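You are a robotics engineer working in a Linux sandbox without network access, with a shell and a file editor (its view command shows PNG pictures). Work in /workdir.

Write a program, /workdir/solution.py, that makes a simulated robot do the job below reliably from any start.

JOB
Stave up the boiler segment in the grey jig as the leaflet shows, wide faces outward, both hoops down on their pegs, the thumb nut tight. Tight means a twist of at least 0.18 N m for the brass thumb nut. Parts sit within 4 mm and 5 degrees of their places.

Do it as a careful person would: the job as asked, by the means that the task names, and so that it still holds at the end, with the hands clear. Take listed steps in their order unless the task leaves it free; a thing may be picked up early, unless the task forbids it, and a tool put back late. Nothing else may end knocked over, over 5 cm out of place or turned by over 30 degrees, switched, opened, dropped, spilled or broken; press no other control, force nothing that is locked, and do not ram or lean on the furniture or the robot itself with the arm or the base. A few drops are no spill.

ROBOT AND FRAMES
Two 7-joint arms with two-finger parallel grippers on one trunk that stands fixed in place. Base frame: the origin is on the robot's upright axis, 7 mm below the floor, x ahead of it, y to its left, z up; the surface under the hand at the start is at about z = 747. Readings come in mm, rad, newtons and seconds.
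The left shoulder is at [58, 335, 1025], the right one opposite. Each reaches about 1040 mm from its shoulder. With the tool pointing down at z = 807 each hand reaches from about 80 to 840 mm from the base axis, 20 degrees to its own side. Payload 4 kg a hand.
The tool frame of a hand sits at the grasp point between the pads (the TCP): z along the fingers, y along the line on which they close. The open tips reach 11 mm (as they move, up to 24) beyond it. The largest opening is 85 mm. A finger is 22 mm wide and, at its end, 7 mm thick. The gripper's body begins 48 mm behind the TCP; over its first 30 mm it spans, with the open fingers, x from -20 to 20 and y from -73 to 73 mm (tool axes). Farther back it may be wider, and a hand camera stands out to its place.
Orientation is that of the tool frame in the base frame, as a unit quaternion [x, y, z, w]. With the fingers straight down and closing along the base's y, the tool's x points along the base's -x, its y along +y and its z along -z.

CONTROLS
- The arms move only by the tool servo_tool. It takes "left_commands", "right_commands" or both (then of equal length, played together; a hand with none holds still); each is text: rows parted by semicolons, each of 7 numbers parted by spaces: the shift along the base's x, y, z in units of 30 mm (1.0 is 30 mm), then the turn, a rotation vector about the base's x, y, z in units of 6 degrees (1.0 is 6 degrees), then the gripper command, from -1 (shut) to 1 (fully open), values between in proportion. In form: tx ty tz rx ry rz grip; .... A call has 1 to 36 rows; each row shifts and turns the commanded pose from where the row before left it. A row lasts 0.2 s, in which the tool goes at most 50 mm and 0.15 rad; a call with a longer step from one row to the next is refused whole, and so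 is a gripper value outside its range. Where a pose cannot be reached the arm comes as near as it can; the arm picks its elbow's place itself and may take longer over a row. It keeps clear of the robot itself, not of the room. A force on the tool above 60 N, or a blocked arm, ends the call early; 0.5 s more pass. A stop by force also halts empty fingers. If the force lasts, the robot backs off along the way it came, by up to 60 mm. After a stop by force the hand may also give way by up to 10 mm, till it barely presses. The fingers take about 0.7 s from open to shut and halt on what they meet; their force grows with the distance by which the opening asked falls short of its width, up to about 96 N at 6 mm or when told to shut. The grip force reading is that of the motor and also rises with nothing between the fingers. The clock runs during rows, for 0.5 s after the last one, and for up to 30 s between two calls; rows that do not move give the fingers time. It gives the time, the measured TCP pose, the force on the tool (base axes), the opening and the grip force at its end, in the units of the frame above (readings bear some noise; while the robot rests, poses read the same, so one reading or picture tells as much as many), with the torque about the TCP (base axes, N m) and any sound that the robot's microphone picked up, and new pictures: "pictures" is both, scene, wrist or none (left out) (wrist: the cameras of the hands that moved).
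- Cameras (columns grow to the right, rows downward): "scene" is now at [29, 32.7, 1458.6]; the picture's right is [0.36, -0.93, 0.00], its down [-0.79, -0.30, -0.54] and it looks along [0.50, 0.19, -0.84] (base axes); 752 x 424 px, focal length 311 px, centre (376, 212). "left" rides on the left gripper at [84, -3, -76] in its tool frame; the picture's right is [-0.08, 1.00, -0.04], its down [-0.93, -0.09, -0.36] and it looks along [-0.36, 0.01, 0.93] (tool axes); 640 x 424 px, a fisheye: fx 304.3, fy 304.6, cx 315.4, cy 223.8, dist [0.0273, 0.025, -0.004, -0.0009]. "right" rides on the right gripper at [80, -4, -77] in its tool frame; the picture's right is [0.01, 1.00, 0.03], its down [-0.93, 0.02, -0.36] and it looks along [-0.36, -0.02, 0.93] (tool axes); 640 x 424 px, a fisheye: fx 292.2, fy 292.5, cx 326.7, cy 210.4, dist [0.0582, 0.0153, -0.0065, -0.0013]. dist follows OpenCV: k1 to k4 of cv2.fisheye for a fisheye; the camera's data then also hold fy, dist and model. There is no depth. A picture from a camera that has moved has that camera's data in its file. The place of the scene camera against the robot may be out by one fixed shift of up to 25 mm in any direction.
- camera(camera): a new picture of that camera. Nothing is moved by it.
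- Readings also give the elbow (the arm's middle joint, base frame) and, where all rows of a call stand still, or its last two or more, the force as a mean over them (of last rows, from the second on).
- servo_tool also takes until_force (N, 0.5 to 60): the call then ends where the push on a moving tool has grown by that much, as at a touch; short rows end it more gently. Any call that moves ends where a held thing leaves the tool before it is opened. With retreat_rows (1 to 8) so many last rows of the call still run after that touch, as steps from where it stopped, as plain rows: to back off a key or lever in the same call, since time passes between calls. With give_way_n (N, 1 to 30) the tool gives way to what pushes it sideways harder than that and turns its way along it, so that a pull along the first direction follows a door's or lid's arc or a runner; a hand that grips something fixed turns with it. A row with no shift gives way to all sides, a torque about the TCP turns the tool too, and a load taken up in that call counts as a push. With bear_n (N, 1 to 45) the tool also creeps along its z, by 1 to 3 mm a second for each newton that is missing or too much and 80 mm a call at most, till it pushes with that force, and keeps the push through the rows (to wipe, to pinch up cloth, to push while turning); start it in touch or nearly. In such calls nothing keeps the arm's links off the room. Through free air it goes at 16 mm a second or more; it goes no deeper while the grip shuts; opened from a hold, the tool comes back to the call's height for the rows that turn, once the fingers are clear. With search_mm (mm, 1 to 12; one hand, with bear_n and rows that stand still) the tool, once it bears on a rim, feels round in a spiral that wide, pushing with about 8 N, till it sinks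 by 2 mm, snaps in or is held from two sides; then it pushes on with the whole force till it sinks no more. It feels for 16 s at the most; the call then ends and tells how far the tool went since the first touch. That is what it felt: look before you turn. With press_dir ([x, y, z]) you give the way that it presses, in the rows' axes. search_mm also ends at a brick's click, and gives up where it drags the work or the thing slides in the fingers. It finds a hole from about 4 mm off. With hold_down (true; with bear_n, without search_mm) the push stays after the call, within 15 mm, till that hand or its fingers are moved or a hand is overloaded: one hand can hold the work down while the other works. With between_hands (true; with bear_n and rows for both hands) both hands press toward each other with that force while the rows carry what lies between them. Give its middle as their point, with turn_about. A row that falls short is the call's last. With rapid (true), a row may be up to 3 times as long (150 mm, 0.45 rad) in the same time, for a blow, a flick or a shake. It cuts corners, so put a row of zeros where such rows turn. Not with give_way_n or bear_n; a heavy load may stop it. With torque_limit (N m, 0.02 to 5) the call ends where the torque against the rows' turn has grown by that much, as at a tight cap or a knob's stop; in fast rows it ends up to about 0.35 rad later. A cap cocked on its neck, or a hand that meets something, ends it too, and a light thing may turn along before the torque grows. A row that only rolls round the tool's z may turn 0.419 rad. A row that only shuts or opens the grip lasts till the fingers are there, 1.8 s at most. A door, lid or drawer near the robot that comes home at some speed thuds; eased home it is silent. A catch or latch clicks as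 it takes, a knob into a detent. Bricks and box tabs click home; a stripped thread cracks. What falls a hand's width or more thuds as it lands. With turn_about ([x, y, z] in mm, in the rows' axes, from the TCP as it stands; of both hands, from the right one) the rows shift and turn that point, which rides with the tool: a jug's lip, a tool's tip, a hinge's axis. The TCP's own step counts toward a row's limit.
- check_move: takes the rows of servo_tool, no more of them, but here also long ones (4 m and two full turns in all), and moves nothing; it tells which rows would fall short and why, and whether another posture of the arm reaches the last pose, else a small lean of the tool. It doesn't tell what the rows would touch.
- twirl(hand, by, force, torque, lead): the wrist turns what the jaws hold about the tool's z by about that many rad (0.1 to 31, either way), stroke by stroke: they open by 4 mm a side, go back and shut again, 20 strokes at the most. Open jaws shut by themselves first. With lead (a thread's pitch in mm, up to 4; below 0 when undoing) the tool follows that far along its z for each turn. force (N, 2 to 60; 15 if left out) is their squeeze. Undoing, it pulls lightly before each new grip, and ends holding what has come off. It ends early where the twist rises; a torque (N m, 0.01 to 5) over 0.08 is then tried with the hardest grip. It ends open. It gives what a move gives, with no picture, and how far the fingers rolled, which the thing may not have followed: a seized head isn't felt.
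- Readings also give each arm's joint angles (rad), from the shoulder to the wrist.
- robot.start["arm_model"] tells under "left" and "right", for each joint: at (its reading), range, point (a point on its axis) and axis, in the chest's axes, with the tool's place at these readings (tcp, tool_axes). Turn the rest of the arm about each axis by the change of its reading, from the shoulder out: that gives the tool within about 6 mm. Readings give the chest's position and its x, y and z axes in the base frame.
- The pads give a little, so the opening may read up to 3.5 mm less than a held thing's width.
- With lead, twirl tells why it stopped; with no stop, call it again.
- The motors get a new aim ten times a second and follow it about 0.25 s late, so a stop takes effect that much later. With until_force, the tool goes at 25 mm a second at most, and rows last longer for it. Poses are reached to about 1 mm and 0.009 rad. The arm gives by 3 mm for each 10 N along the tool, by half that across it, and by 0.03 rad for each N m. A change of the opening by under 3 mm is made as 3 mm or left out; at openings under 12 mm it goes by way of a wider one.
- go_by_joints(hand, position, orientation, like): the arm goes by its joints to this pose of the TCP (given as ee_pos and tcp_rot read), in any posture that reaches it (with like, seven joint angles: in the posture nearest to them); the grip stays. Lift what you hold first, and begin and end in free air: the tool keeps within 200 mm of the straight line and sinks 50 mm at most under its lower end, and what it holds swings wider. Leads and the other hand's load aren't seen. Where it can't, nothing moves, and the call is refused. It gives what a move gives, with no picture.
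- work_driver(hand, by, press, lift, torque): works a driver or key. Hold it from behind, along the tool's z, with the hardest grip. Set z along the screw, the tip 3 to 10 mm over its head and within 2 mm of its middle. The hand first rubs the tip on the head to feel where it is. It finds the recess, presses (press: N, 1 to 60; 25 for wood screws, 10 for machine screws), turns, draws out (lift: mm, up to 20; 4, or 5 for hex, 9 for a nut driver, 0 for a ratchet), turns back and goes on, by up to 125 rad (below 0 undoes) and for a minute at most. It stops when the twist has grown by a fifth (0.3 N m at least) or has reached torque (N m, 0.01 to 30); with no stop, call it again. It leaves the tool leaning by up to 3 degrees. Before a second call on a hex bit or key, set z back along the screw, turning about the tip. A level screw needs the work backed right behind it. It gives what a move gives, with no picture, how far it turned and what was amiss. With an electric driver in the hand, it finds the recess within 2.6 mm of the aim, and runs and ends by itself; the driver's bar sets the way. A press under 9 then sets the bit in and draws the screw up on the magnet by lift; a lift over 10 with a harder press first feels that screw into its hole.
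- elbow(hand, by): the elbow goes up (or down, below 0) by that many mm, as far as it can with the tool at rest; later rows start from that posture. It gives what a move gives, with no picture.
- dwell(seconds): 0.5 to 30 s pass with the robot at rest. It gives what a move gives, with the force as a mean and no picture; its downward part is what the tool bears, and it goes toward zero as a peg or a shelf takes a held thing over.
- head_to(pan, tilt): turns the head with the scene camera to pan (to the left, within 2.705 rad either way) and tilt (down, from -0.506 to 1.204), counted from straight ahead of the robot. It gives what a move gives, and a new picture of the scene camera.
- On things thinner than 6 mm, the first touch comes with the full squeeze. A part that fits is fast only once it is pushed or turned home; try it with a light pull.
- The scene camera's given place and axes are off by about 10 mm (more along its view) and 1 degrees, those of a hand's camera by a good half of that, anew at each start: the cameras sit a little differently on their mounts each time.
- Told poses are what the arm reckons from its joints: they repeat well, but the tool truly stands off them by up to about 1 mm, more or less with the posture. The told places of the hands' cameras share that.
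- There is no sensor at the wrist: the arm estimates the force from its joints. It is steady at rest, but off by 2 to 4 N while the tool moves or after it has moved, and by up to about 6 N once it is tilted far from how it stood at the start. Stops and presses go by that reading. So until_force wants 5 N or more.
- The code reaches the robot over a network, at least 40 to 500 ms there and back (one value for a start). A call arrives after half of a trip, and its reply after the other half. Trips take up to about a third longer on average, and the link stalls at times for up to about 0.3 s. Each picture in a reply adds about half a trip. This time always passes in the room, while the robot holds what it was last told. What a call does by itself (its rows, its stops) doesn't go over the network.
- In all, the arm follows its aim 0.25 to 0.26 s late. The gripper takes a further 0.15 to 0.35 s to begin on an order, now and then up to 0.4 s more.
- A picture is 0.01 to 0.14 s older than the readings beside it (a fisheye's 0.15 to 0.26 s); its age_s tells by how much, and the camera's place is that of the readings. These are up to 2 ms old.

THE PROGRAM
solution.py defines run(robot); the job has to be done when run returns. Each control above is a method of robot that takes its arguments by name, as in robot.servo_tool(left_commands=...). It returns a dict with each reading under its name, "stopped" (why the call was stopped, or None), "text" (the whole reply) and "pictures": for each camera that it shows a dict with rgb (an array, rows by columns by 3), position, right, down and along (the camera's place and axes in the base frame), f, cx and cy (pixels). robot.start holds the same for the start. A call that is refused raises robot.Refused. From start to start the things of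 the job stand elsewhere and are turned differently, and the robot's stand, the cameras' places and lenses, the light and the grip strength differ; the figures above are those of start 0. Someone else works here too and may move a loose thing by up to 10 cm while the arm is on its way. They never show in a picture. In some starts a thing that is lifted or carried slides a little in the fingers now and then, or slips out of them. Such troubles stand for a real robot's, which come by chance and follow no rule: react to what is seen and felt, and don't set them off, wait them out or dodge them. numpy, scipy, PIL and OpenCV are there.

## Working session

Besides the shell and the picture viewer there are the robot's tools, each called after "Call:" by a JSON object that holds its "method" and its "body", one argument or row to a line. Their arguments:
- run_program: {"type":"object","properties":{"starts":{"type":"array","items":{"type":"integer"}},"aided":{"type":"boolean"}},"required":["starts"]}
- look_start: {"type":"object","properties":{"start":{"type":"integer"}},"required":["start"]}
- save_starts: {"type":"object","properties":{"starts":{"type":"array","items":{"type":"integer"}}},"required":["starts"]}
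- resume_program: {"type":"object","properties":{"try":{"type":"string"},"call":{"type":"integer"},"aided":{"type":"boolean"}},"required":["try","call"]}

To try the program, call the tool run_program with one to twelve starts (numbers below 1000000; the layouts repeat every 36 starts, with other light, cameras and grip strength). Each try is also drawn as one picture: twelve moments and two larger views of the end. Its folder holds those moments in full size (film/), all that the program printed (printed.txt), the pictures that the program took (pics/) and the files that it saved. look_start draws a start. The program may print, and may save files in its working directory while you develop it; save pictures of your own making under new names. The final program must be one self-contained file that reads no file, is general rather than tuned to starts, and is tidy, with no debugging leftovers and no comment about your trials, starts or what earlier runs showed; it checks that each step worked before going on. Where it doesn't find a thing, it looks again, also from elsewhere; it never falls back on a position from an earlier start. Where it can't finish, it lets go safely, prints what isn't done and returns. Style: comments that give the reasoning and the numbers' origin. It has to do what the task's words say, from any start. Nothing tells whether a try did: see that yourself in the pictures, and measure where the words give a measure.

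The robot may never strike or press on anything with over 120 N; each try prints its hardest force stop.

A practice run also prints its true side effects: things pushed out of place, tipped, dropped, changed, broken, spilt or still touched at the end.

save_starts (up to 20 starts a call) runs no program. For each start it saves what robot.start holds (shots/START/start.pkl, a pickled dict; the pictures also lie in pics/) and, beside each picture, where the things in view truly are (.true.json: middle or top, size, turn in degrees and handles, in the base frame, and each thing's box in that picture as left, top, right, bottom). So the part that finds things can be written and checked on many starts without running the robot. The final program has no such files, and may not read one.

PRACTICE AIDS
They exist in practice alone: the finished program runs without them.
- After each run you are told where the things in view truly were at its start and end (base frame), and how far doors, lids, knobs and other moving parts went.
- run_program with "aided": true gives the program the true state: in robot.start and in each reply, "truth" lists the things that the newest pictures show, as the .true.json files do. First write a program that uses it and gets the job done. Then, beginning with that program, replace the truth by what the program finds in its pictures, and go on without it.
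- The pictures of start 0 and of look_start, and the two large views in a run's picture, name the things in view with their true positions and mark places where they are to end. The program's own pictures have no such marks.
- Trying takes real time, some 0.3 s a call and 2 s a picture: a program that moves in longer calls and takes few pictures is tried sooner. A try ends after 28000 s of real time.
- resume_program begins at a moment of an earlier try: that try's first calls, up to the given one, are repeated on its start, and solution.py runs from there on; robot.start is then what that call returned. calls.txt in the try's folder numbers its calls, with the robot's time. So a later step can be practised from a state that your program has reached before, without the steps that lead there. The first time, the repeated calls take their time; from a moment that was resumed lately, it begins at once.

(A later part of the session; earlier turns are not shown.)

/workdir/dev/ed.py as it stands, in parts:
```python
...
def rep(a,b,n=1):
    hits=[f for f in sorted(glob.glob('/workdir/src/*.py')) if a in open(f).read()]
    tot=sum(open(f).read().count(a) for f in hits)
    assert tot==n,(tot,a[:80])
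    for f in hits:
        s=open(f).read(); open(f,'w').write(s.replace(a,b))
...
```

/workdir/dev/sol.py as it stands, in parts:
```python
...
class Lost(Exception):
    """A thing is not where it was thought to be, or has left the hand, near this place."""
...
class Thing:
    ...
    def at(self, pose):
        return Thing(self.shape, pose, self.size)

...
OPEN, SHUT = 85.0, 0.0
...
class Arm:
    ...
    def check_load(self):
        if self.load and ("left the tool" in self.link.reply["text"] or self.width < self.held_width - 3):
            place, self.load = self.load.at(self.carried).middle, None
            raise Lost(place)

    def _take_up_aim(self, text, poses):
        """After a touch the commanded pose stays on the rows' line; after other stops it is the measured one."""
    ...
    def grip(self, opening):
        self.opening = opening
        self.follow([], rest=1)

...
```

```bash
cd /workdir/dev && cat ../src/4_bench.py
```

```text
class Bench:
    """The two arms and what they know about the things on the bench."""

    def __init__(self, robot):
        self.link = Link(robot)
        self.arms = [Arm(self.link, side) for side in ("left", "right")]
        self.jig = None
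        self.things, self.fitted = [], []
        # The arm that moved last, the thing that was just searched for, and tool poses that did not work.
        self.active, self.just_found, self.shunned = None, None, []

    @property
    def size(self):
        return self.jig.size

    @property
    def top(self):
        """The bench top under the jig: x to the right, y toward the leaflet."""
        return shift(self.jig.origin - Z * PLATE * self.size) @ turn(Z * bearing(self.jig.pose[:3, 0]))

    @property
    def level(self):
        return self.jig.origin[2] - PLATE * self.size

    def all(self, shape):
        return [thing for thing in self.things if thing.shape is shape]

    def besides(self, thing):
        return [other for other in self.things if other is not thing]

    # Free movement -----------------------------------------------------------------------------

    def clearance(self, tools, balls, ignore=()):
        """For each tool pose, the least room between these balls on the tool and the known things."""
        centres = np.einsum("nij,kj->nki", tools[:, :3, :3], balls[:, :3]) + tools[:, None, :3, 3]
        room = np.full(centres.shape[:2], 100.0)
        for thing in self.things:
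            if thing not in ignore:
                near = norm(centres - thing.middle) < thing.shape.extent * thing.size + balls[:, 3] + 30
                room[near] = np.minimum(room[near], thing.distance(centres[near]))
        return np.minimum((room - balls[:, 3]).min(1), 30)

    def trespass(self, tools, opening):
        """How far the hand reaches behind the kit, where the leaflet stands and leans back."""
        balls, tools = np.vstack([finger_balls(opening), BODY_BALLS]), inverse(self.top) @ tools
        centres = np.einsum("nij,kj->nki", tools[:, :3, :3], balls[:, :3]) + tools[:, None, :3, 3]
        return np.maximum((centres[..., 1] + balls[:, 3] - 0.25 * centres[..., 2]).max(1) - 180, 0)

    def bulk(self, arm):
        """The hand and its load as balls in the tool frame."""
        balls = [finger_balls(arm.width), finger_balls(max(arm.opening, arm.width * bool(arm.load))), BODY_BALLS]
        if arm.load:
            hull = arm.load.at(arm.held).world(arm.load.shape.hull[::2])
            balls.append(np.c_[hull, np.zeros(len(hull))])
        return np.vstack(balls)

    def route(self, arm, start, end):
        """Tool poses that go up, across and down, as low as clears everything; None if there is no such way.

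        Things that can roll stay just over the bench as long as they can, so as not to fall far if they
        slip. Where the arm is too short the tool leans toward the shoulder, about its lowest point."""
        balls = self.bulk(arm)
        # Just over the bench, the racks, the staves and the stud, and well over all.
        levels = self.level + self.size * np.array([30, 65, 112, 143, 175])[0 if arm.load and not arm.load.shape.period else 2:]

        def bottom(tool):
            return np.min(apply(tool, balls[:, :3])[:, 2] - balls[:, 3])

        def raised(tool, height):
            for _ in range(60):
                tool = shift(Z * max(0, height - bottom(tool))) @ tool
                centres = apply(tool, balls[:, :3])
                pivot = centres[np.argmin(centres[:, 2] - balls[:, 3])]
                wrist, stretch, _, _ = arm.posture(tool)
                if stretch < REACH + 3:
                    break
                hinge = unit(np.cross(wrist - pivot, arm.shoulder - pivot))
                tool = turn(hinge * (stretch - REACH - 2.5) / 7, pivot) @ tool
            return tool

        def climb(tool, first, last):
            return [raised(tool, level) for level in np.linspace(first, last, int(abs(last - first) / 35) + 2)[1:]]

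        def lowest_level(first, last):
            for level in levels:
                ends = raised(first, level), raised(last, level)
                if self.clearance(np.array([between(*ends, part) for part in np.linspace(0, 1, 5)]), balls).min() > 10:
                    return level
            return np.inf

        (first_yaw, first_lean), (last_yaw, last_lean) = yaw_and_lean(start), yaw_and_lean(end)
        short_way = wrap(last_yaw - first_yaw)
        line = end[:3, 3] - start[:3, 3]
        for yaw in (short_way, short_way - np.copysign(360, short_way)):
            count = int(max(norm(line) / 42, np.hypot(yaw, norm(last_lean - first_lean)) / 7.5)) + 1
            stations = [shift(start[:3, 3] + part * line)
                        @ pointing(first_yaw + part * yaw, first_lean + part * (last_lean - first_lean))
                        for part in np.linspace(0, 1, count + 1)]
            if arm.load:
                stations = [shift(Z * min(0, bottom(start) - bottom(tool))) @ tool for tool in stations]
            heights = [lowest_level(*ends) for ends in itertools.pairwise(stations)]
            if np.isfinite(heights).all():
                heights = [bottom(start), *np.minimum(np.maximum.accumulate(heights),
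                                                      np.maximum.accumulate(heights[::-1])[::-1]), bottom(end)]
                path = [start]
                for tool, (before, after) in zip(stations, itertools.pairwise(heights)):
                    path += [raised(tool, before), *climb(tool, before, after)]
                path.append(end)
                # The wrist cannot roll through its stop.
                if np.abs(np.diff(arm.posture(np.array(path))[3])).max() < 180:
                    return [b for a, b in itertools.pairwise(path) if not np.allclose(a, b, atol=1e-6)]
        return None

    def travel(self, arm, tool, opening=None):
        """Takes one hand to a pose in free air, with the other one out of the way."""
        for other in self.arms:
            if other is not arm:
                self.park(other)
        self.active = arm
        self.move(arm, tool, opening)

    def move(self, arm, tool, opening=None):
        if opening is not None:
            arm.opening = opening
        for _ in range(2):
            path = self.route(arm, arm.aim, tool)
            # The rest lets the arm settle: a picture may be a quarter of a second older than its pose.
            if path is not None and arm.follow(path, CARRY_MM if arm.load else ROW_MM, rest=3):
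                return
            self.rise_clear(arm)
            arm.unwind()
        self.shunned.append(tool)
        raise Failed(f"the {arm.side} arm does not get to where it is wanted")

    def rise_clear(self, arm, least=0):
        """Goes straight up until the hand and its load are over the stud."""
        balls = self.bulk(arm)
        short = self.jig.world(Z * STUD_TOP)[2] + 3 - np.min(apply(arm.aim, balls[:, :3])[:, 2] - balls[:, 3])
        arm.nudge(max(short, least) * Z, 12, rest=1)

    def park(self, arm):
        if norm((arm.aim - arm.home)[:3, 3]) > 20:
            self.move(arm, arm.home)

    # Looking -----------------------------------------------------------------------------------

    def viewpoint(self, target, distance, unlike):
        """The arm and tool pose that best show a point, from another side than the views in `unlike`."""
        leans = [np.zeros(3)] + [heading(way) * lean for way in range(0, 360, 45) for lean in (15, 30, 50)]
        turns = np.array([shift(target) @ pointing(yaw, lean) for yaw in range(0, 360, 30) for lean in leans])
        # The far end of the bench can be seen only from twice as far off.
        tools = np.vstack([turns @ shift(-CAMERA - times * distance * FREE_SIGHT) for times in (1, 2)])
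        tools[:, 2, 3] = np.maximum(tools[:, 2, 3], self.level + 135 * self.size)
        sights = unit(tools[:, :3] @ np.r_[CAMERA, 1] - target)
        room = self.clearance(tools, np.vstack([finger_balls(OPEN), finger_balls(20), BODY_BALLS]))
        costs = (ramp(room, 25, 15) + self.trespass(tools, OPEN) / 5 + 4 * (1 - sights[:, 2])
                 + 5 * (tools[:, 2, 2] > -0.8) + np.repeat((0, 8), len(turns)))
        for view in unlike:
            costs += 3 * np.exp(-(norm(sights - unit(view.eye - target)) / 0.45) ** 2)
        options = []
        for arm in self.arms:
            effort = np.abs(arm.posture(tools)[3] - arm.posture(arm.aim)[3]) / 200
            total = costs + arm.strain(tools) + effort + norm(tools[:, :3, 3] - arm.aim[:3, 3]) / 600
            options.append((total.min(), arm, tools[total.argmin()]))
        cost, arm, tool = min(options, key=lambda option: option[0])
        if not np.isfinite(cost):
            raise Failed("no hand can look at a place on the bench")
        return arm, tool

    def look_at(self, target, distance=220, unlike=()):
        arm, tool = self.viewpoint(target, distance, unlike)
        # The fingers open only once they are up, where they cannot sweep anything over.
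        self.travel(arm, tool)
        if arm.opening < OPEN:
            arm.grip(OPEN)
        return self.aligned_view(arm)

    def aligned_view(self, arm):
        """A picture whose pose is corrected by the jig, as far as it shows, for the arm's error in this posture."""
        view, loads = arm.view(), [arm.load.at(arm.carried)] if arm.load else []
        fit([self.jig], [view], [Freedom(view.drift, 0.6, 0.06)], self.things + loads)
        return view

    def first_views(self):
        """Pictures to find the jig in: those at the start, then with the hands moved about."""
        for arm in self.arms:
            yield arm.first_view
        for step in ((60, 40, 0), (-160, 40, 0)):
            for arm in self.arms:
                arm.nudge(np.array(step) * (1, arm.outward, 1), rest=2)
                yield arm.view()

    def find_jig(self):
        for view in self.first_views():
            # All that the arms can reach ahead, at the height of a work bench.
            space = EdgeSpace([view], shift((560, 0, 750)), (360, 480), 5)
            guesses = space.search(Thing(JIG, np.eye(4), 1.02), [turn(Z * yaw) for yaw in range(0, 180, 10)], 3)
            guesses += [guess.at(guess.pose @ turn(Z * 90)) for guess in guesses]
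            for guess in guesses * 2:
                fit([guess], [view], [Freedom(guess, (8, 8, 15), (0, 0, 6))], reaches=(5, 3, 1.5))
            self.jig = max(guesses, key=lambda guess: guess.support)
            if self.jig.support > 0.65:
                self.things = [self.jig]
                self.face_jig()
                return
        raise Failed("the jig was not found")

    def face_jig(self):
        """The jig looks the same after half a turn; its y is to point away from the robot."""
        if self.jig.pose[:2, 1] @ self.jig.origin[:2] < 0:
            self.jig.pose = self.jig.pose @ turn(Z * 180)

    def calibration_poses(self, arm):
        """Views of the jig spread over the wrist's roll, each leaning another way.

        They are near and far by turns, which tells the jig's size from the camera's place."""
        leans = [heading(way) * lean for way in range(0, 360, 30) for lean in (10, 25)]
        turns = np.array([shift(self.jig.origin + 15 * Z) @ pointing(yaw, lean)
                          for yaw in range(0, 360, 15) for lean in leans])
        rolls = np.array([120, 60, 0, -60, -120]) * np.sign(arm.posture(arm.aim)[3] + 1e-6)
        chosen = []
        for roll, distance in zip(rolls, (340, 250, 250, 340, 250)):
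            tools = turns @ shift(-CAMERA - distance * FREE_SIGHT)
            costs = (arm.strain(tools) + self.trespass(tools, OPEN) / 5 + ramp(tools[:, 2, 3] - self.level, 195, 180)
                     + ((arm.posture(tools)[3] - roll) / 25) ** 2
                     + sum(2 * np.exp(-(norm(tools[:, :3, 2] - tool[:3, 2]) / 0.45) ** 2) for tool in chosen))
            if np.isfinite(costs.min()):
                chosen.append(tools[costs.argmin()])
        return chosen

    def lock_on(self, view):
        """The jig as one uncalibrated view shows it, or None."""
        guesses = EdgeSpace([view], self.jig.pose, 125, 3).search(self.jig, [np.eye(4)], 1, range(-36, 37, 6))
        for guess in guesses * 2:
            fit([guess], [view], [Freedom(guess, (6, 6, 15), 1)], reaches=(5, 3, 1.5))
        best = max(guesses, key=lambda guess: guess.support, default=None)
        return best if best and best.support > SURE else None

    def calibrate(self, views):
        """Finds the jig's pose and size together with how the two cameras truly sit on the hands.

        Their told places are about 5 mm and half a degree off, far more than the parts' play."""
        seen = [(view, jig) for view in views if (jig := self.lock_on(view))]
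        views = [view for view, _ in seen]
        if min(sum(view.mount is arm.mount for view in views) for arm in self.arms) < 4:
            raise Failed("the jig was not seen well enough to calibrate the cameras")
        # A linear first guess. Unknown: the jig's origin and growth, then each mount's shift and turn.
        rows = []
        for view, jig in seen:
            axes, sight = view.told[:3, :3], jig.origin - view.eye
            mount = np.c_[axes, np.cross(axes.T, sight).T]
            rows.append(np.c_[np.eye(3), -sight, np.hstack([-mount * (view.mount is arm.mount) for arm in self.arms])])
        rows = np.vstack(rows + [np.diag(1 / np.r_[[1e6] * 3, 0.05, ([5] * 3 + [0.01] * 3) * 2])])
        guess = np.linalg.lstsq(rows, np.concatenate([jig.origin for _, jig in seen] + [np.zeros(16)]), rcond=None)[0]
        self.jig.pose[:3, 3], self.jig.size = guess[:3], self.size * (1 + guess[3])
        for arm, mount in zip(self.arms, guess[4:].reshape(2, 6)):
            arm.mount.pose = shift(mount[:3]) @ turn(np.degrees(mount[3:]))
        for reaches in ((5, 4, 3), (2, 1.5, 1.5)):
            fit([self.jig], views, [Freedom(self.jig, 5, (0, 0, 2), size=0.02), *drifts(views),
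                                    *(Freedom(arm.mount, 4, 0.7) for arm in self.arms)], reaches=reaches)
        if self.jig.support < SURE:
            raise Failed("the views of the jig do not agree")
```

```bash
cd /workdir/dev && cat ed.py && python3 - <<'EOF'
from ed import *
rep('''            place, self.load = self.load.at(self.carried).middle, None
            raise Lost(place)''','''            place, self.load = self.load.at(self.carried).middle, None
            # The emptied fingers go on shutting, and could take hold of the stud.
            self.grip(min(self.held_width + 6, OPEN))
            raise Lost(place)''')
EOF
for s in 8 14; do sed -n '/PICK hoop/,$p' ../runs/020_start$s/log.txt | grep -v 'look_at\|/view' | cut -c1-240 | sed 's/ j \[[^]]*\]//' | head -42; done
```

```text
import glob
def rep(a,b,n=1):
    hits=[f for f in sorted(glob.glob('/workdir/src/*.py')) if a in open(f).read()]
    tot=sum(open(f).read().count(a) for f in hits)
    assert tot==n,(tot,a[:80])
    for f in hits:
        s=open(f).read(); open(f,'w').write(s.replace(a,b))
def repdef(name,new):
    """replace a def (method or function) by name"""
    import re
    hits=[(f,m) for f in sorted(glob.glob('/workdir/src/*.py')) for m in re.finditer(r'^( *)def '+name+r'\(',open(f).read(),re.M)]
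    assert len(hits)==1,(name,len(hits))
    f,m=hits[0]; s=open(f).read(); ind=len(m.group(1)); L=s[m.start():].split('\n'); k=1
    while k<len(L) and (not L[k].strip() or len(L[k])-len(L[k].lstrip())>ind): k+=1
    if new.strip():
        while not L[k-1].strip(): k-=1
    open(f,'w').write(s[:m.start()]+(new.strip('\n')+'\n' if new.strip() else '')+'\n'.join(L[k:]))
PICK hoop left 0.55 tilt 10 at [206. 115.   7.] to [ 0.  0. 40.]
#510 1097.2 l servo pick/travel [506.8, -170.8, 798.0] F [1.0, 0.8, -1.9] w 30.1 0.0
  confirm hoop 0.69 [1.1, 0.6, 0.1, 0.0, 0.0, -0.0]
#512 1098.4 l servo attempt/pick [507.2, -171.4, 787.8] F [2.4, 0.4, -1.2] w 30.1 0.0
#513 1100.2 l servo attempt/pick [506.8, -171.1, 758.0] F [-0.1, 0.9, -0.2] w 30.1 0.1
#514 1101.7 l servo pick/grip [506.7, -171.1, 757.9] F [-0.1, 0.9, -0.2] w 14.8 72.5
#515 1102.9 l servo attempt/pick [506.9, -171.6, 778.4] F [0.3, 0.2, -2.3] w 14.8 72.6
#516 1110.8 l servo attempt/travel [562.2, 150.7, 873.3] F [0.0, 0.0, -3.0] w 14.8 72.6
#517 1111.9 l servo attempt/travel [562.1, 150.7, 873.2] F [-0.1, -0.1, -3.1] w 14.8 72.7
  inhand hoop 0.74 0.57 [0.4, 0.1, -0.8, 0.0, 0.2, -0.0] | 
INJ x-4,-0,1
#519 1113.8 l servo put_hoop/carry [565.1, 147.2, 871.7] F [-0.4, 1.1, -1.4] w 14.8 72.6
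     off [0.7, -0.3, -1.0, -0.1, -0.4, -0.1]
#520 1115.1 l servo put_hoop/carry [565.5, 146.7, 860.5] F [1.0, 0.6, -0.6] w 14.8 73.1
     off [-0.3, -0.1, 0.7, -0.0, 0.4, -0.2]
#521 1116.5 l servo lower/carry [566.2, 146.1, 856.8] F [0.2, 0.1, -1.1] w 14.8 72.5 stopped in row 4 (left hand): touch
     off [-1.2, -0.0, 60.8, 0.2, 0.4, -0.1]
  inhand hoop 0.72 0.54 [-4.4, -0.2, -11.0, -0.0, -0.7, 0.1] | 
#523 1119.4 l servo add/attempt [565.1, 146.7, 886.2] F [-0.3, -0.2, -1.8] w 14.8 72.4
  inhand hoop 0.67 0.58 [1.1, -0.0, 12.0, 0.0, 3.5, 0.0] | 
#525 1121.8 l servo put_hoop/carry [563.4, 147.8, 873.7] F [0.6, 0.6, -0.4] w 14.8 73.0
     off [0.2, 0.2, -0.7, 0.1, 0.1, 0.0]
#526 1123.1 l servo put_hoop/carry [563.9, 148.0, 862.7] F [0.3, 0.7, 0.4] w 14.8 72.8
     off [-0.0, -0.3, 0.3, 0.1, 0.1, 0.0]
#527 1124.5 l servo lower/carry [564.7, 147.7, 856.3] F [0.5, 0.5, -1.3] w 14.8 72.4 stopped in row 4 (left hand): touch
     off [-1.1, -0.7, 58.4, 0.1, 0.6, 0.1]
  inhand hoop 0.62 0.49 [0.1, 0.4, -0.1, 0.0, -0.4, -0.1] | 
#529 1126.9 l servo release/grip [564.4, 148.0, 856.5] F [0.9, 0.3, -1.1] w 26.5 0.1
#530 1128.5 l servo release/rise_clear [563.9, 147.6, 902.0] F [0.3, 1.4, -3.1] w 26.5 0.1
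PRESS [(24, [-85.0, -153.0, 362.0]), (24, [85.0, 153.0, 362.0])]
#531 1133.3 l servo add_hoop/press_hoop [561.3, 145.7, 875.2] F [1.3, -1.4, 0.7] w 0.0 51.6
#532 1138.4 r servo add_hoop/press_hoop [660.1, 63.9, 875.7] F [-1.6, 0.4, 1.7] w 0.0 51.4
#533 1142.2 l servo press_hoop/together [561.8, 145.6, 811.9] F [-0.6, 1.1, 15.2] w 0.0 51.6
PRESS short [[0.7, 0.1, 1.4], [-0.1, 0.8, 0.9]] [[-0.6, 1.1, 15.2], [-2.6, -0.7, 10.5]]
#534 1145.7 l servo press_hoop/together [561.6, 145.4, 868.2] F [1.3, -1.0, -2.0] w 0.0 51.4
#535 1149.4 l servo press_hoop/park [308.3, 414.6, 1065.3] F [0.5, -1.0, -1.9] w 0.0 51.2
#536 1154.9 r servo press_hoop/park [308.6, -414.4, 1064.6] F [0.7, -0.2, 0.1] w 0.0 51.7
INSPECT hoop 0.0 > 0.57 [ 0.5  0.2 48.1] z [ 0.01 -0.14  0.99] 
#546 1179.2 l servo level_hoop/travel [598.5, 48.4, 837.5] F [0.9, -0.5, -1.2] w 0.0 58.4
#547 1181.9 l servo add_hoop/level_hoop [598.6, 46.3, 810.1] F [-1.0, -2.8, 3.9] w 0.0 62.7
#548 1184.1 l servo level_hoop/rise_clear [599.0, 48.5, 884.1] F [0.5, 1.4, -1.7] w 0.0 57.9
PRESS [(24, [-85.0, -153.0, 362.0]), (24, [85.0, 153.0, 362.0])]
PICK hoop right 0.57 tilt 20 at [-175.   94.    7.] to [ 0.  0. 40.]
#414 850.2 r servo pick/travel [744.2, -23.1, 796.9] F [-0.2, 0.3, 1.1] w 30.7 0.1
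  confirm hoop 0.71 [-0.3, 0.6, 0.0, 0.0, 0.0, -0.0]
#416 851.2 r servo attempt/pick [745.1, -22.9, 788.2] F [-0.9, 1.4, 1.7] w 30.7 0.0
#417 853.1 r servo attempt/pick [744.9, -23.0, 757.4] F [-0.8, 0.4, 0.7] w 30.7 0.1
#418 854.7 r servo pick/grip [744.9, -23.1, 757.4] F [-0.8, 0.3, 0.8] w 14.7 68.4
#419 855.9 r servo attempt/pick [745.2, -23.3, 777.6] F [-0.2, 0.1, 1.7] w 14.7 68.7
#420 861.7 r servo attempt/travel [558.9, 18.6, 874.4] F [0.3, 0.2, 2.6] w 14.7 68.3
  inhand hoop 0.7 0.62 [-0.3, 0.1, 0.1, 0.1, 0.3, 0.1] | true (0.8, 0.1, -0.0) tilt 0/0
INJ x-4,0,1
#422 863.6 r servo put_hoop/carry [561.3, 16.5, 872.1] F [-0.6, 0.5, 1.7] w 14.7 69.0
     off [0.2, -0.1, -0.5, 0.1, -0.2, -0.2]
#423 864.8 r servo put_hoop/carry [561.1, 15.8, 859.8] F [-0.4, -0.3, 0.9] w 14.7 68.7
     off [-0.3, 0.5, -0.6, 0.1, -0.1, -0.2]
#424 866.1 r servo lower/carry [561.9, 16.1, 856.4] F [-0.8, 0.8, 1.7] w 14.7 68.6 stopped in row 4 (right hand): touch
     off [-0.8, -0.2, 60.7, 0.1, 0.4, -0.2]
  inhand hoop 0.69 0.64 [-3.7, -0.2, 1.0, 0.0, 0.8, 0.1] | true (1.2, -0.2, 0.4) tilt 0/1
#426 868.6 r servo add/attempt [561.3, 16.4, 874.0] F [-1.4, 1.0, -0.3] w 14.7 68.6
  inhand hoop 0.65 0.63 [-0.2, 0.2, 0.2, 0.0, 0.1, -0.0] | true (0.9, -0.4, 0.1) tilt 1/1
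#428 870.3 r servo put_hoop/carry [559.1, 18.6, 871.4] F [-0.5, 0.7, -0.2] w 14.7 68.6
     off [-0.4, -0.1, -0.7, -0.1, 0.1, -0.1]
#429 871.5 r servo put_hoop/carry [558.3, 18.8, 860.3] F [0.3, 1.0, -1.4] w 14.7 68.3
     off [0.3, 0.3, 0.3, -0.2, 0.2, -0.1]
#430 873.0 r servo lower/carry [559.2, 18.6, 851.6] F [-1.0, 0.9, -0.8] w 14.7 68.8 stopped in row 5 (right hand): touch
     off [-0.5, -0.1, 55.8, -0.0, 0.1, -0.2]
  inhand hoop 0.78 0.6 [0.4, -0.0, -0.0, 0.0, 0.1, 0.0] | true (1.5, -0.1, 0.3) tilt 1/0
#432 875.3 r servo release/grip [558.3, 18.9, 851.6] F [-0.6, 1.0, -0.3] w 26.2 0.1
#433 876.9 r servo release/rise_clear [558.5, 18.8, 896.9] F [-1.5, 0.4, 0.6] w 26.2 0.1
PRESS [(24, [-85.0, -154.0, 362.0]), (24, [85.0, 154.0, 362.0])]
#434 881.8 r servo add_hoop/press_hoop [654.7, -76.4, 876.1] F [-0.2, 0.0, 2.3] w 0.0 54.9
#435 885.6 l servo add_hoop/press_hoop [560.9, 11.9, 875.8] F [-4.1, 2.0, 3.3] w 0.0 51.3
#436 889.3 l servo press_hoop/together [560.8, 11.2, 811.1] F [-5.4, 4.5, 17.7] w 0.0 51.2
PRESS short [[1.0, -1.0, 1.4], [0.6, 0.0, 1.1]] [[-5.4, 4.5, 17.7], [0.3, 1.1, 14.9]]
#437 892.9 l servo press_hoop/together [560.8, 11.6, 866.7] F [-1.7, -0.5, 0.8] w 0.0 51.2
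#438 897.1 l servo press_hoop/park [308.5, 414.1, 1064.6] F [-0.6, 1.4, -1.1] w 0.0 51.2
#439 902.5 r servo press_hoop/park [309.6, -414.8, 1064.1] F [-0.5, 2.6, 0.7] w 0.0 55.3
INSPECT hoop 0.0 > 0.69 [ 0.5 -0.  48.5] z [ 0.01 -0.14  0.99] true (1.0, 0.3, 0.5) tilt 8/8
#449 924.0 r servo level_hoop/travel [552.4, -53.6, 836.8] F [-0.1, 0.1, 2.8] w 0.0 39.9
#450 926.8 r servo add_hoop/level_hoop [553.0, -51.7, 818.2] F [-0.1, 0.7, 2.7] w 0.0 39.3 stopped in row 10 (right hand): touch
#451 928.8 r servo level_hoop/rise_clear [552.6, -53.1, 883.9] F [-0.3, 0.3, 1.6] w 0.0 39.5
PRESS [(24, [-85.0, -154.0, 362.0]), (24, [85.0, 154.0, 362.0])]
#452 932.4 r servo add_hoop/press_hoop [654.7, -76.5, 875.9] F [-1.2, 1.3, 1.4] w 0.0 39.7
```

```bash
cd /workdir/dev && cat ../src/5_find.py
```

```text
# ----------------------------------------------------------------------------------------------
# Finding the parts
# ----------------------------------------------------------------------------------------------

def tumbled(thing):
    """The poses in which a fallen thing may stand, those in which it may lean, and those in which it may lie.

    They are about 6 mm apart at its rim. A hoop is too thin to stay on edge."""
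    shape = thing.shape
    step = {STAVE: 7.5, NUT: 15}.get(shape, 10)
    spins = {STAVE: range(0, 180, 45), HOOP: range(0, 180, 10)}.get(shape, [0])
    limits = [0, 35] if shape is HOOP else [0, 35, 72, 91] + [181] * (shape not in REVERSIBLE)
    for low, high in itertools.pairwise(limits):
        poses = []
        for tilt in np.arange(np.ceil(low / step) * step, high, step):
            count = max(11 if shape is STAVE else 1, round(360 / step * np.sin(np.radians(tilt))))
            poses += [thing.resting(turn(Z * way) @ turn(Y * tilt) @ turn(Z * spin))
                      for way in np.arange(count) * 360 / count for spin in spins]
        yield poses


def nearest(views, thing, count):
    """The closest views that show a thing."""
    return sorted(views, key=lambda view: norm(view.eye - thing.middle) - 1e3 * view.shows(thing.hull).mean())[:count]


class Eyes(Bench):
    """Finds the parts at the start, and again when one was moved or has fallen."""

    def collides(self, thing, depth=3):
        """Whether a guessed thing would reach into the bench or a known thing. The racks' model has no slots."""
        hull, slotted = thing.hull, thing.shape is STAVE and abs(thing.axis[2]) > 0.96
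        return hull[:, 2].min() < self.level - depth or any(
            min(other.distance(hull).min(), thing.distance(other.hull).min()) < -depth
            or np.mean(other.distance(hull) < 0.5) > 0.5 and other.distance(thing.middle[None])[0] < 0
            or other.shape is thing.shape and norm(other.middle - thing.middle) < 4
            for other in self.besides(thing) if not (slotted and other.shape is RACK))

    def standing(self, shape, space, count):
        """Up to so many new things of a shape that stand upright on the bench, the surest first."""
        yaws = range(0, shape.period, 12) if shape is HOOP else [0]
        guesses = space.search(Thing(shape, np.eye(4), self.size), [turn(Z * yaw) for yaw in yaws], count + 3)
        for guess in guesses:
            # The wax sticks are no part of the kit and have a size of their own.
            freedom = Freedom(guess, (3, 3, 0.2), (0, 0, 6 * bool(shape.period)), size=0.1 * (shape is STICK))
            fit([guess], nearest(space.views, guess, 4), [freedom], self.things)
        found = []
        for guess in sorted(guesses, key=lambda guess: -guess.support):
            if (guess.support > SURE and not self.collides(guess)
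                    and all(norm(guess.origin - other.origin) > shape.extent for other in found)):
                found.append(guess)
        return found[:count]

    def survey(self):
        """Finds the jig, calibrates the cameras on it, and then finds the rest of the kit around it."""
        self.find_jig()
        views = [arm.first_view for arm in self.arms]
        for arm in self.arms:
            arm.unwind()
        for arm in self.arms:
            for tool in self.calibration_poses(arm):
                self.travel(arm, tool, OPEN)
                views.append(arm.view())
        self.calibrate(views)
        wide_views = [views[2], views[-2]]
        wanted = {FULL_RACK: 2, FORMER: 2, HOOP: 2, SLEEVE: 1, NUT: 1}
        quarters = [(190, 110), (190, -110), (-220, -110), (-170, 110)]
        rim = [(-330, -120), (0, -150), (0, 170), (290, 0), (-180, 0), (180, 0)]
        for places, distance in ((quarters, 290), (rim + quarters, 230)):
            wide_views += [self.look_at(apply(self.top, (x, y, 0)), distance) for x, y in places]
            space = EdgeSpace(wide_views, self.top, (440, 310), 2.5)
            for shape, count in (*wanted.items(), (STICK, 3)):
                self.things += self.standing(shape, space, count - len(self.all(shape)))
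            missing = [shape.name for shape, count in wanted.items() if len(self.all(shape)) < count]
            if not missing:
                break
        else:
            raise Failed("not found: " + ", ".join(missing))
        for rack in self.all(FULL_RACK):
            rack.shape = RACK
        staves = [Thing(STAVE, slot, self.size) for slot in self.slots()]
        self.things += staves
        bevels = [self.review(stave, views + wide_views[2:]) for stave in staves]
        for stave, evidence in zip(staves, bevels):
            # A stave that shows its bevels only faintly is taken to face like the rest.
            if evidence + np.mean(bevels) / 3 < 0:
                stave.pose = stave.pose @ turn(Z * 180)

    def slots(self):
        return [rack.pose @ shift(slot * self.size) for rack in self.all(RACK) for slot in SLOTS]

    def review(self, stave, views):
        """Corrects a standing stave's lean, and returns the evidence that its wide face is where it is thought."""
        views = nearest(views, stave, 5)
        fit([stave], views, [Freedom(stave, (0.8, 0.5, 0.3), (2, 0.3, 1), stave.pose)], self.things)
        return sum(bevel(stave, view) for view in views)

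    def confirm(self, thing, view):
        """Corrects a resting thing's pose from one close view; False if it is not about there."""
        if thing.shape is STAVE and thing.stands:
            guesses = [thing.at(thing.pose @ turn(X * lean)) for lean in (0, -2, 2)]
            freedoms = [Freedom(guess, (0.8, 0.8, 0.3), (2, 0.2, 1.5), guess.pose) for guess in guesses]
        else:
            guesses = [thing.at(shift(4 * way) @ thing.pose) for way in (0 * Z, *map(heading, range(0, 360, 60)))]
            yaw = 3 if thing.shape.period or not thing.stands else 0
            freedoms = [Freedom(guess, (2, 2, 0.3), (0, 0, yaw)) for guess in guesses]
        for guess, freedom in zip(guesses, freedoms):
            fit([guess], [view], [freedom], self.besides(thing))
        best = max(guesses, key=lambda guess: guess.support + 0.05 * (guess is guesses[0]))
        thing.support = best.support
        if best.support > LIKELY:
            thing.pose = best.pose
        return best.support > LIKELY

    def look_around(self, target, distance, count):
        views = []
        for _ in range(count):
            views.append(self.look_at(target, distance, views))
        return views

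    def inspect(self, guess):
        """The guess as four close views show it; its support tells how well they outline it."""
        views = self.look_around(guess.middle, 180, 4)
        guess = refined(guess, views, self.things)
        if guess.shape in REVERSIBLE and guess.axis[2] < 0:
            guess.pose = guess.pose @ guess.end_for_end
        if guess.shape is STAVE and guess.axis[2] > 0.8:
            # In the ring its neighbours hide its bevels, but it came there with the wide face out.
            inward = (self.jig.origin - guess.origin) * (1, 1, 0)
            in_ring = guess.axis[2] > 0.98 and norm(inward) < PEG_CIRCLE
            if (inward @ guess.pose[:3, 1] if in_ring else sum(bevel(guess, view) for view in views)) < 0:
                guess.pose = guess.pose @ turn(Z * 180)
        if not guess.shape.period:
            # A round thing's y is made level, so that some of its grips close level.
            guess.pose = guess.pose @ turn(Z * bearing(guess.pose[2, :3]))
        return guess

    def look_over(self, thing):
        """Makes sure of a known thing's pose."""
        self.things = self.besides(thing)
        seen = self.inspect(thing.at(thing.pose))
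        if seen.support < FAINT:
            raise Lost(thing.middle)
        self.take_note(thing, seen)

    def take_note(self, thing, seen):
        thing.pose, thing.support, self.just_found = seen.pose, seen.support, thing
        self.things.append(thing)

    def guesses_near(self, thing, place, heights, expected):
        """Poses of a lost thing near a place that are worth a closer look, the likeliest first."""
        place = np.r_[place[:2], self.level]
        views = self.look_around(place, 270, 3)
        views += [self.look_at(place + 90 * heading(way), 270) for way in (0, 120, 240)]
        for stave in self.all(STAVE):
            if stave.stands and norm(stave.origin - place) < 150:
                self.review(stave, views)
        space = EdgeSpace(views, shift(place), 130 + thing.shape.extent, 3, self.things)
        guesses = [thing.at(pose) for pose in expected if norm(pose[:2, 3] - place[:2]) < 130]
        for poses in tumbled(thing):
            guesses += [guess for guess in space.search(thing, poses, 40, heights) if not self.collides(guess, 5)][:12]
        for guess in guesses:
            fit([guess], views, [Freedom(guess, 3, 8)], self.things, (5, 4, 3, 2, 1.5))
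            guess.support += outlined(guess, views, self.things)
        for guess in sorted(guesses, key=lambda guess: -guess.support)[:20]:
            guess = refined(guess, views, self.things)
            # The leaflet, from 215 mm behind the jig, shows pictures of the parts.
            if guess.support > FAINT and not self.collides(guess) and apply(inverse(self.top), guess.middle)[1] < 215:
                yield guess

    def search_for(self, thing, place, goals):
        """Finds a thing that was moved or has fallen: near the place, else anywhere on the bench or the jig."""
        self.things = self.besides(thing)
        expected = [pose for pose in (thing.pose, goals[0], *self.slots() * (thing.shape is STAVE))
                    if not self.collides(thing.at(pose), 5)]
        # It may rest on the bench, on a stave, on a hoop, rack or the plate, or on a boss or the ring.
        low = (0, 6, 14, 25)
        tiles = apply(self.top, [(x, y, 0) for x in (-390, -190, 10, 210) for y in (-110, 110)])
        patches = [(tile, low) for tile in sorted([place, *tiles], key=lambda tile: norm(tile - place))]
        seen = []
        for guess in (guess for patch in (*patches, (self.jig.origin, range(30, 125, 7)))
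                      for guess in self.guesses_near(thing, *patch, expected)):
            if all(norm(guess.middle - other.middle) > 6 for other in seen):
                seen.append(self.inspect(guess))
                if seen[-1].support > PLAIN:
                    break
        best = max(seen, key=lambda guess: guess.support, default=None)
        if not best or best.support < FAINT:
            raise Failed(f"a {thing.shape.name} is nowhere to be seen on the bench")
        self.take_note(thing, best)

    def locate(self, thing, goal):
        """Looks closely at a thing that should be at its goal, and searches for it if it is not about there."""
        try:
            self.look_over(thing)
        except Lost as loss:
            self.search_for(thing, loss.place, [goal])
```

```bash
cd /workdir/dev && grep -n "go on shutting" ../src/*.py; for s in 8 14; do sed -n '/PICK hoop/,$p' ../runs/020_start$s/log.txt | grep 'PRESS short\|INSPECT\|add_hoop/level' | cut -c1-200 | sed 's/ j \[[^]]*\]//' ; done; for r in 017_start0 017_start3 017_start7 019_start20 016_start0; do echo $r; sed -n '/PICK hoop/,$p' ../runs/$r/log.txt | grep 'PRESS\|INSPECT hoop\|confirm hoop\|lower/carry' -A0 | cut -c1-200 | sed 's/ j \[[^]]*\]//' | grep -v '^--'; done
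```

```text
../src/3_arm.py:147:            # The emptied fingers go on shutting, and could take hold of the stud.
PRESS short [[0.7, 0.1, 1.4], [-0.1, 0.8, 0.9]] [[-0.6, 1.1, 15.2], [-2.6, -0.7, 10.5]]
INSPECT hoop 0.0 > 0.57 [ 0.5  0.2 48.1] z [ 0.01 -0.14  0.99] 
#547 1181.9 l servo add_hoop/level_hoop [598.6, 46.3, 810.1] F [-1.0, -2.8, 3.9] w 0.0 62.7
PRESS short [[0.3, 0.7, 1.2], [-0.4, 1.0, 0.8]] [[-3.3, 2.5, 16.6], [-3.2, -1.5, 10.0]]
INSPECT hoop 0.0 > 0.59 [ 0.1  0.4 48.1] z [ 0.   -0.14  0.99] 
#565 1236.4 l servo add_hoop/level_hoop [592.1, 48.2, 810.3] F [0.6, -2.0, 2.2] w 0.0 55.7
PRESS short [[-0.5, -0.3, 1.3], [-0.3, 1.2, 1.1]] [[-4.3, 2.7, 20.9], [-2.5, -0.8, 12.0]]
INSPECT hoop 0.0 > 0.62 [-0.1  0.4 48.1] z [ 0.   -0.14  0.99] 
#583 1287.9 l servo add_hoop/level_hoop [592.0, 48.1, 809.4] F [0.2, -1.7, 2.2] w 0.0 57.5
PRESS short [[-0.5, -0.5, 1.2], [0.2, 0.5, 0.7]] [[-8.2, 4.1, 30.9], [-3.2, -3.9, 18.5]]
INSPECT hoop 0.0 > 0.61 [ 0.1  0.4 48. ] z [ 0.   -0.14  0.99] 
#601 1339.8 l servo add_hoop/level_hoop [590.3, 48.4, 808.8] F [0.4, -2.4, 2.5] w 0.0 58.6
PRESS short [[1.0, -1.0, 1.4], [0.6, 0.0, 1.1]] [[-5.4, 4.5, 17.7], [0.3, 1.1, 14.9]]
INSPECT hoop 0.0 > 0.69 [ 0.5 -0.  48.5] z [ 0.01 -0.14  0.99] true (1.0, 0.3, 0.5) tilt 8/8
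#450 926.8 r servo add_hoop/level_hoop [553.0, -51.7, 818.2] F [-0.1, 0.7, 2.7] w 0.0 39.3 stopped in row 10 (right hand): touch
PRESS short [[-0.6, 0.1, 1.5], [0.3, 0.3, 1.3]] [[-5.4, 3.8, 16.0], [-4.9, -2.8, 14.6]]
INSPECT hoop 0.0 > 0.69 [ 0.3  0.  48.5] z [ 0.02 -0.15  0.99] true (0.8, 0.2, 0.5) tilt 8/8
#468 976.3 r servo add_hoop/level_hoop [553.1, -51.7, 818.1] F [-1.9, 0.1, 4.5] w 0.0 54.9 stopped in row 10 (right hand): touch
PRESS short [[-0.1, -0.1, 1.6], [1.1, 0.8, 0.6]] [[-7.6, 3.8, 20.7], [-3.2, -1.6, 18.4]]
INSPECT hoop 0.0 > 0.66 [ 0.2 -0.  48.6] z [ 0.01 -0.15  0.99] true (0.7, 0.1, 0.4) tilt 8/8
#486 1026.3 r servo add_hoop/level_hoop [552.9, -51.9, 818.0] F [-0.1, 0.8, 3.4] w 0.0 55.4 stopped in row 10 (right hand): touch
PRESS short [[-0.7, 0.0, 1.3], [0.2, -0.3, 0.8]] [[-10.4, 7.5, 27.0], [-6.6, -1.0, 21.8]]
INSPECT hoop 0.0 > 0.67 [ 0.2  0.1 48.4] z [ 0.01 -0.15  0.99] true (0.7, 0.2, 0.6) tilt 8/8
#504 1076.6 r servo add_hoop/level_hoop [553.0, -51.3, 817.9] F [-2.1, 0.1, 1.5] w 0.0 50.0 stopped in row 10 (right hand): touch
017_start0
  confirm hoop 0.66 [-1.0, 0.3, 0.4, 0.0, 0.0, -0.1]
#326 616.0 l servo lower/carry [504.2, 102.8, 814.8] F [-0.1, -1.1, 7.9] w 15.2 95.7
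PRESS [(36, [-162.0, -158.0, 330.0]), (24, [85.0, 155.0, 363.0])]
PRESS short [[0.9, 0.1, 1.3], [0.1, 0.4, 0.5]] [[-3.1, 1.4, 18.7], [-3.7, -4.0, 10.7]]
  confirm hoop 0.84 [0.5, -0.6, 0.4, 0.0, 0.0, 0.0]
  confirm hoop 0.71 [-0.9, -0.1, -0.2, 0.0, 0.0, -0.1]
#346 667.5 l servo lower/carry [514.6, 7.5, 841.8] F [0.9, -1.9, 2.0] w 15.2 95.6 stopped in row 10 (left hand): touch
PRESS [(24, [-155.0, -85.0, 389.0]), (12, [65.0, 58.0, 408.0])]
PRESS short [[0.5, -0.4, 0.6], [0.8, -0.5, 1.5]] [[-1.9, 0.2, 12.1], [-3.4, -1.6, 11.4]]
  confirm hoop 0.85 [-0.3, 0.8, 0.2, 0.0, 0.0, 0.5]
017_start3
  confirm hoop 0.7 [-0.7, -0.2, 0.8, 0.0, 0.0, -0.1]
#351 754.6 r servo lower/carry [439.5, -3.2, 827.9] F [1.2, 0.4, -1.3] w 15.2 46.0 stopped in row 13 (right hand): touch
PRESS [(12, [-56.0, -53.0, 382.0]), (36, [162.0, 158.0, 329.0])]
PRESS short [[0.9, -2.0, 2.3], [1.0, -0.3, 1.9]] [[-4.4, 2.8, 16.3], [-0.8, -3.5, 13.6]]
PRESS short [[0.8, -1.9, 1.9], [1.1, -0.4, 1.8]] [[-10.0, 7.5, 39.6], [-7.6, -8.8, 34.1]]
  confirm hoop 0.68 [1.8, 0.4, 0.1, 0.0, 0.0, -0.8]
  confirm hoop 0.64 [0.3, 1.5, 0.5, 0.0, 0.0, -0.2]
#373 816.4 r servo lower/carry [502.6, -74.8, 864.8] F [-0.2, -1.4, -1.2] w 15.2 46.5 stopped in row 4 (right hand): touch
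PRESS [(12, [-127.0, 0.0, 407.0]), (12, [127.0, -0.0, 407.0])]
PRESS short [[0.1, 1.1, 2.0], [1.1, -0.2, 1.3]] [[1.1, 1.6, 16.2], [-2.2, -1.0, 16.1]]
PRESS short [[0.1, 1.3, 1.8], [1.0, -0.2, 1.1]] [[-3.9, 3.9, 36.9], [-7.2, -4.9, 37.6]]
  confirm hoop 0.62 [1.1, -0.0, 0.1, 0.0, 0.0, 0.5]
017_start7
  confirm hoop 0.73 [-0.3, -0.3, 0.3, 0.0, 0.0, -0.2]
#488 1216.2 r servo lower/carry [574.5, 73.7, 868.1] F [-0.4, 0.6, 1.6] w 15.5 80.8 stopped in row 4 (right hand): touch
PRESS [(36, [-162.0, -161.0, 331.0]), (12, [56.0, 55.0, 384.0])]
PRESS short [[0.1, -0.4, 2.1], [-0.6, 0.8, 1.3]] [[-2.3, 2.0, 20.8], [-2.6, 0.2, 11.8]]
PRESS short [[0.0, -0.3, 1.9], [-0.5, 0.8, 1.1]] [[-7.6, 5.4, 39.6], [-8.4, -3.3, 27.0]]
  confirm hoop 0.73 [1.0, -0.4, 0.3, 0.0, 0.0, 0.7]
  confirm hoop 0.66 [-0.8, 0.3, 0.3, 0.0, 0.0, 0.5]
  confirm hoop 0.61 [0.8, 1.5, 0.3, 0.0, 0.0, -0.7]
#523 1304.3 r servo lower/carry [589.0, -19.6, 864.8] F [0.4, 1.3, -0.1] w 15.5 80.7 stopped in row 5 (right hand): touch
PRESS [(12, [-67.0, -58.0, 411.0]), (24, [157.0, 85.0, 392.0])]
PRESS short [[0.2, -0.5, 2.3], [0.4, -0.4, 0.9]] [[-1.6, -0.5, 10.4], [-1.0, -2.2, 11.5]]
PRESS short [[0.2, -0.5, 2.2], [0.2, -0.5, 0.5]] [[-7.4, 2.2, 25.8], [-6.6, -6.1, 29.1]]
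PRESS short [[0.2, -0.6, 2.1], [-0.1, -0.5, 0.2]] [[-13.7, 5.4, 45.3], [-14.9, -11.5, 52.3]]
  confirm hoop 0.7 [0.1, -0.0, 0.1, 0.0, 0.0, -1.2]
019_start20
  confirm hoop 0.62 [-0.2, -0.8, 0.3, 0.0, 0.0, 0.0]
#475 1060.3 l servo lower/carry [545.9, 185.7, 863.9] F [-0.9, -1.3, 0.7] w 15.1 42.1 stopped in row 5 (left hand): touch
PRESS [(36, [-162.0, -159.0, 330.0]), (24, [112.0, 131.0, 361.0])]
PRESS short [[0.9, 0.5, 1.4], [-0.3, 0.5, 1.2]] [[-2.6, 0.5, 15.6], [-3.2, 1.1, 12.7]]
  confirm hoop 0.43 [-0.3, 0.6, -0.1, 0.0, 0.0, 2.1]
  confirm hoop 0.73 [-0.3, 0.6, -0.1, 0.0, 0.0, 0.1]
#495 1108.7 l servo lower/carry [543.5, 84.9, 867.9] F [0.5, 0.0, 0.0] w 15.1 41.9 stopped in row 4 (left hand): touch
#501 1115.5 l servo lower/carry [546.9, 88.0, 867.6] F [-1.5, -0.8, 1.1] w 15.1 41.5 stopped in row 4 (left hand): touch
PRESS [(12, [-66.0, -58.0, 409.0]), (24, [156.0, 85.0, 391.0])]
PRESS short [[0.0, -0.9, 0.9], [0.6, 0.8, 0.7]] [[-4.4, 0.3, 15.8], [-5.1, -1.3, 11.8]]
  confirm hoop 0.71 [-0.3, -0.5, 0.1, 0.0, 0.0, -0.4]
016_start0
```

```bash
cd /workdir/dev && cat show.py; ls ../runs/020_start14/pics | tail -24; sed -n 1,400p ../src/1_shapes.py | grep -n -A22 '^HOOP\|^PLATE' | head -70
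```

```text
"""show.py out run:call[,call..] ... [-r radius] [-z height] [-s size] [-c cols] [-p x,y]: crops of hand pictures around the jig"""
from off import *
def opt(k,d):
    if k in sys.argv:
        i=sys.argv.index(k); v=sys.argv[i+1]; del sys.argv[i:i+2]; return eval(v)
    return d
SH={s.name:s for s in (JIG,FORMER,SLEEVE,NUT,HOOP,STAVE,RACK,STICK)}
def restore(run,n,cls=None):
    k=int(run.split('start')[1]); b=(cls or Job)(Mock(k%36)); S=pickle.load(open(f'/workdir/runs/{run}/states.pkl','rb'))
    s=S[max([m for m in S if m<=n] or [min(S)])]
    b.things=[Thing(SH[a],p,z) for a,p,z,f in s['things']]; b.jig=b.things[0]; b.fitted=[t for t,r in zip(b.things,s['things']) if r[3]]
    for a,m,l in zip(b.arms,s['mounts'],s['loads']):
        a.mount.pose=m
        if l: a.load,a.held=Thing(SH[l[0]],np.eye(4),b.size),l[1]
    meta=pickle.load(open(f'/workdir/runs/{run}/meta.pkl','rb'))
    for m in sorted(meta):
        if m<=n: b.link.reply={**b.link.reply,**meta[m]}; b.link.robot.r.update(meta[m])
    for a in b.arms: a.aim=a.tool
    return b
def crop(v,c,r,size,label=''):
    """a pinhole crop, upright"""
    z=unit(c-v.eye); up=Z if abs(z[2])<.97 else -v.pose[:3,1]; x=unit(np.cross(z,up)); y=np.cross(z,x); g=np.linspace(-r,r,size)
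    P=c+g[None,:,None]*x+g[:,None,None]*y
    im=np.ascontiguousarray(sample(v.rgb,v.project(P),cv2.INTER_CUBIC)[...,::-1]); cv2.putText(im,label,(4,14),0,.5,(0,255,255)); return im
def sheet(ims,cols,out):
    ims=ims+[ims[0]*0]*(-len(ims)%cols); cv2.imwrite(out,np.vstack([np.hstack(ims[i:i+cols]) for i in range(0,len(ims),cols)]))
if __name__=='__main__':
    r,z,size,cols,p=opt('-r',85),opt('-z',60),opt('-s',400),opt('-c',4),opt('-p',(0,0)); ims=[]
    for a in sys.argv[2:]:
        run,ns=a.split(':'); run=run.replace('_','_start')
        for n in map(int,ns.split(',')):
            b=restore(run,n); P=pics(run,b); n=min(P,key=lambda m:abs(m-n))
            ims.append(crop(P[n](),b.jig.world((*p,z)),r,size,f'{run} {n}'))
    sheet(ims,min(cols,len(ims)),sys.argv[1])
510_right.json
510_right.png
512_right.json
512_right.png
514_right.json
514_right.png
516_right.json
516_right.png
529_right.json
529_right.png
531_right.json
531_right.png
533_right.json
533_right.png
535_right.json
535_right.png
548_right.json
548_right.png
550_right.json
550_right.png
552_right.json
552_right.png
554_right.json
554_right.png
205:PLATE, RING_TOP, POST_TOP, STUD_TOP = 12.6, 15.7, 96.9, 114.7
206-PEG_CIRCLE, SHORT_PEG, TALL_PEG = 65.0, 28.2, 54.6
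207-DISC_TOP = 11.6
208-JIG = Shape("jig", 180, [
209-    Solid(-PLATE, 0, rectangle(76.7, 76.7)), Solid(0, RING_TOP, polygon(12, 52.8), hole=44.6),
210-    Solid(0, POST_TOP, 7.44), Solid(POST_TOP, STUD_TOP, 3.9),
211-    *(Solid(0, TALL_PEG, 4.53, at=(side * PEG_CIRCLE, 0)) for side in (1, -1)),
212-    *(Solid(0, SHORT_PEG, 4.53, at=(0, side * PEG_CIRCLE)) for side in (1, -1))])
213-FORMER = Shape("former", 0, [Solid(0.5, DISC_TOP - 0.8, 38.3, hole=7.94), Solid(DISC_TOP, 24.5, 13.85, hole=7.94)])
214-SLEEVE = Shape("sleeve", 0, [Solid(0, 51.0, 12.2, hole=7.96)])
215-NUT = Shape("thumb nut", 0, [Solid(0, 4.0, 8.3, hole=3.8), Solid(4.0, 17.1, 15.6, hole=3.8)])
216:HOOP = Shape("hoop", 180, [Solid(0, 13.0, polygon(12, 50.4), hole=44.8),
217-                           *(Solid(0, 13.0, rectangle(12.6, 7.2), at=(side * 60.7, 0)) for side in (1, -1))])
218-# The wide face of a stave looks toward its -y.
219-STAVE = Shape("stave", 360, [Solid(0, 87.0, [(-11.35, -2.38), (11.35, -2.38), (10.05, 2.38), (-10.05, 2.38)])])
220-# Between neighbours of the same wood, nothing else of a stave stands out.
221-STAVE_TOP = Shape("stave", 360, [Ridge(STAVE.height - 0.1, STAVE.height, STAVE.solids[0].corners)])
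222-RACK = Shape("rack", 180, [Solid(0, 14.7, rectangle(54.6, 33.8))])
223-SLOTS = [np.array([33.95 * column, 20.75 * row, 3.9]) for row in (-1, 1) for column in (-1, 0, 1)]
224-FULL_RACK = Shape("rack", 180, RACK.solids + [Solid(z, z + STAVE.height, rectangle(11, 2.38), at=(x, y))
225-                                              for x, y, z in SLOTS])
226-STICK = Shape("wax stick", 0, [Solid(0, 46.0, 5.5)])
227-# These are the same with either end up.
228-REVERSIBLE = (SLEEVE, HOOP, STAVE)
229-
230-
231-class Thing:
232-    """A shape at a pose. `size` is its scale against the nominal shape."""
233-
234-    def __init__(self, shape, pose, size=1.0):
235-        self.shape, self.pose, self.size = shape, pose, size
236-        self.support = 0.0
237-
238-    def at(self, pose):
```

```bash
cd /workdir/dev && grep -n 'camer' ../runs/020_start14/log.txt | sed -n '$!{h;d};x;p' | cut -c1-50; grep 'camer' ../runs/020_start14/log.txt | tail -18 | cut -d' ' -f1 | xargs; grep 'camer' ../runs/020_start8/log.txt | tail -18 | cut -d' ' -f1 | xargs; python3 show.py /tmp/a.png 020_14:442,444,446,448 020_8:539,541,543,545 -r 90 -z 50 -s 420
```

```text
719:#500 1064.5 r camer aligned_view/view [535.2, 
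#427 #431 #442 #444 #446 #448 #460 #462 #464 #466 #478 #480 #482 #484 #496 #498 #500 #502
#524 #528 #539 #541 #543 #545 #557 #559 #561 #563 #575 #577 #579 #581 #593 #595 #597 #599
```

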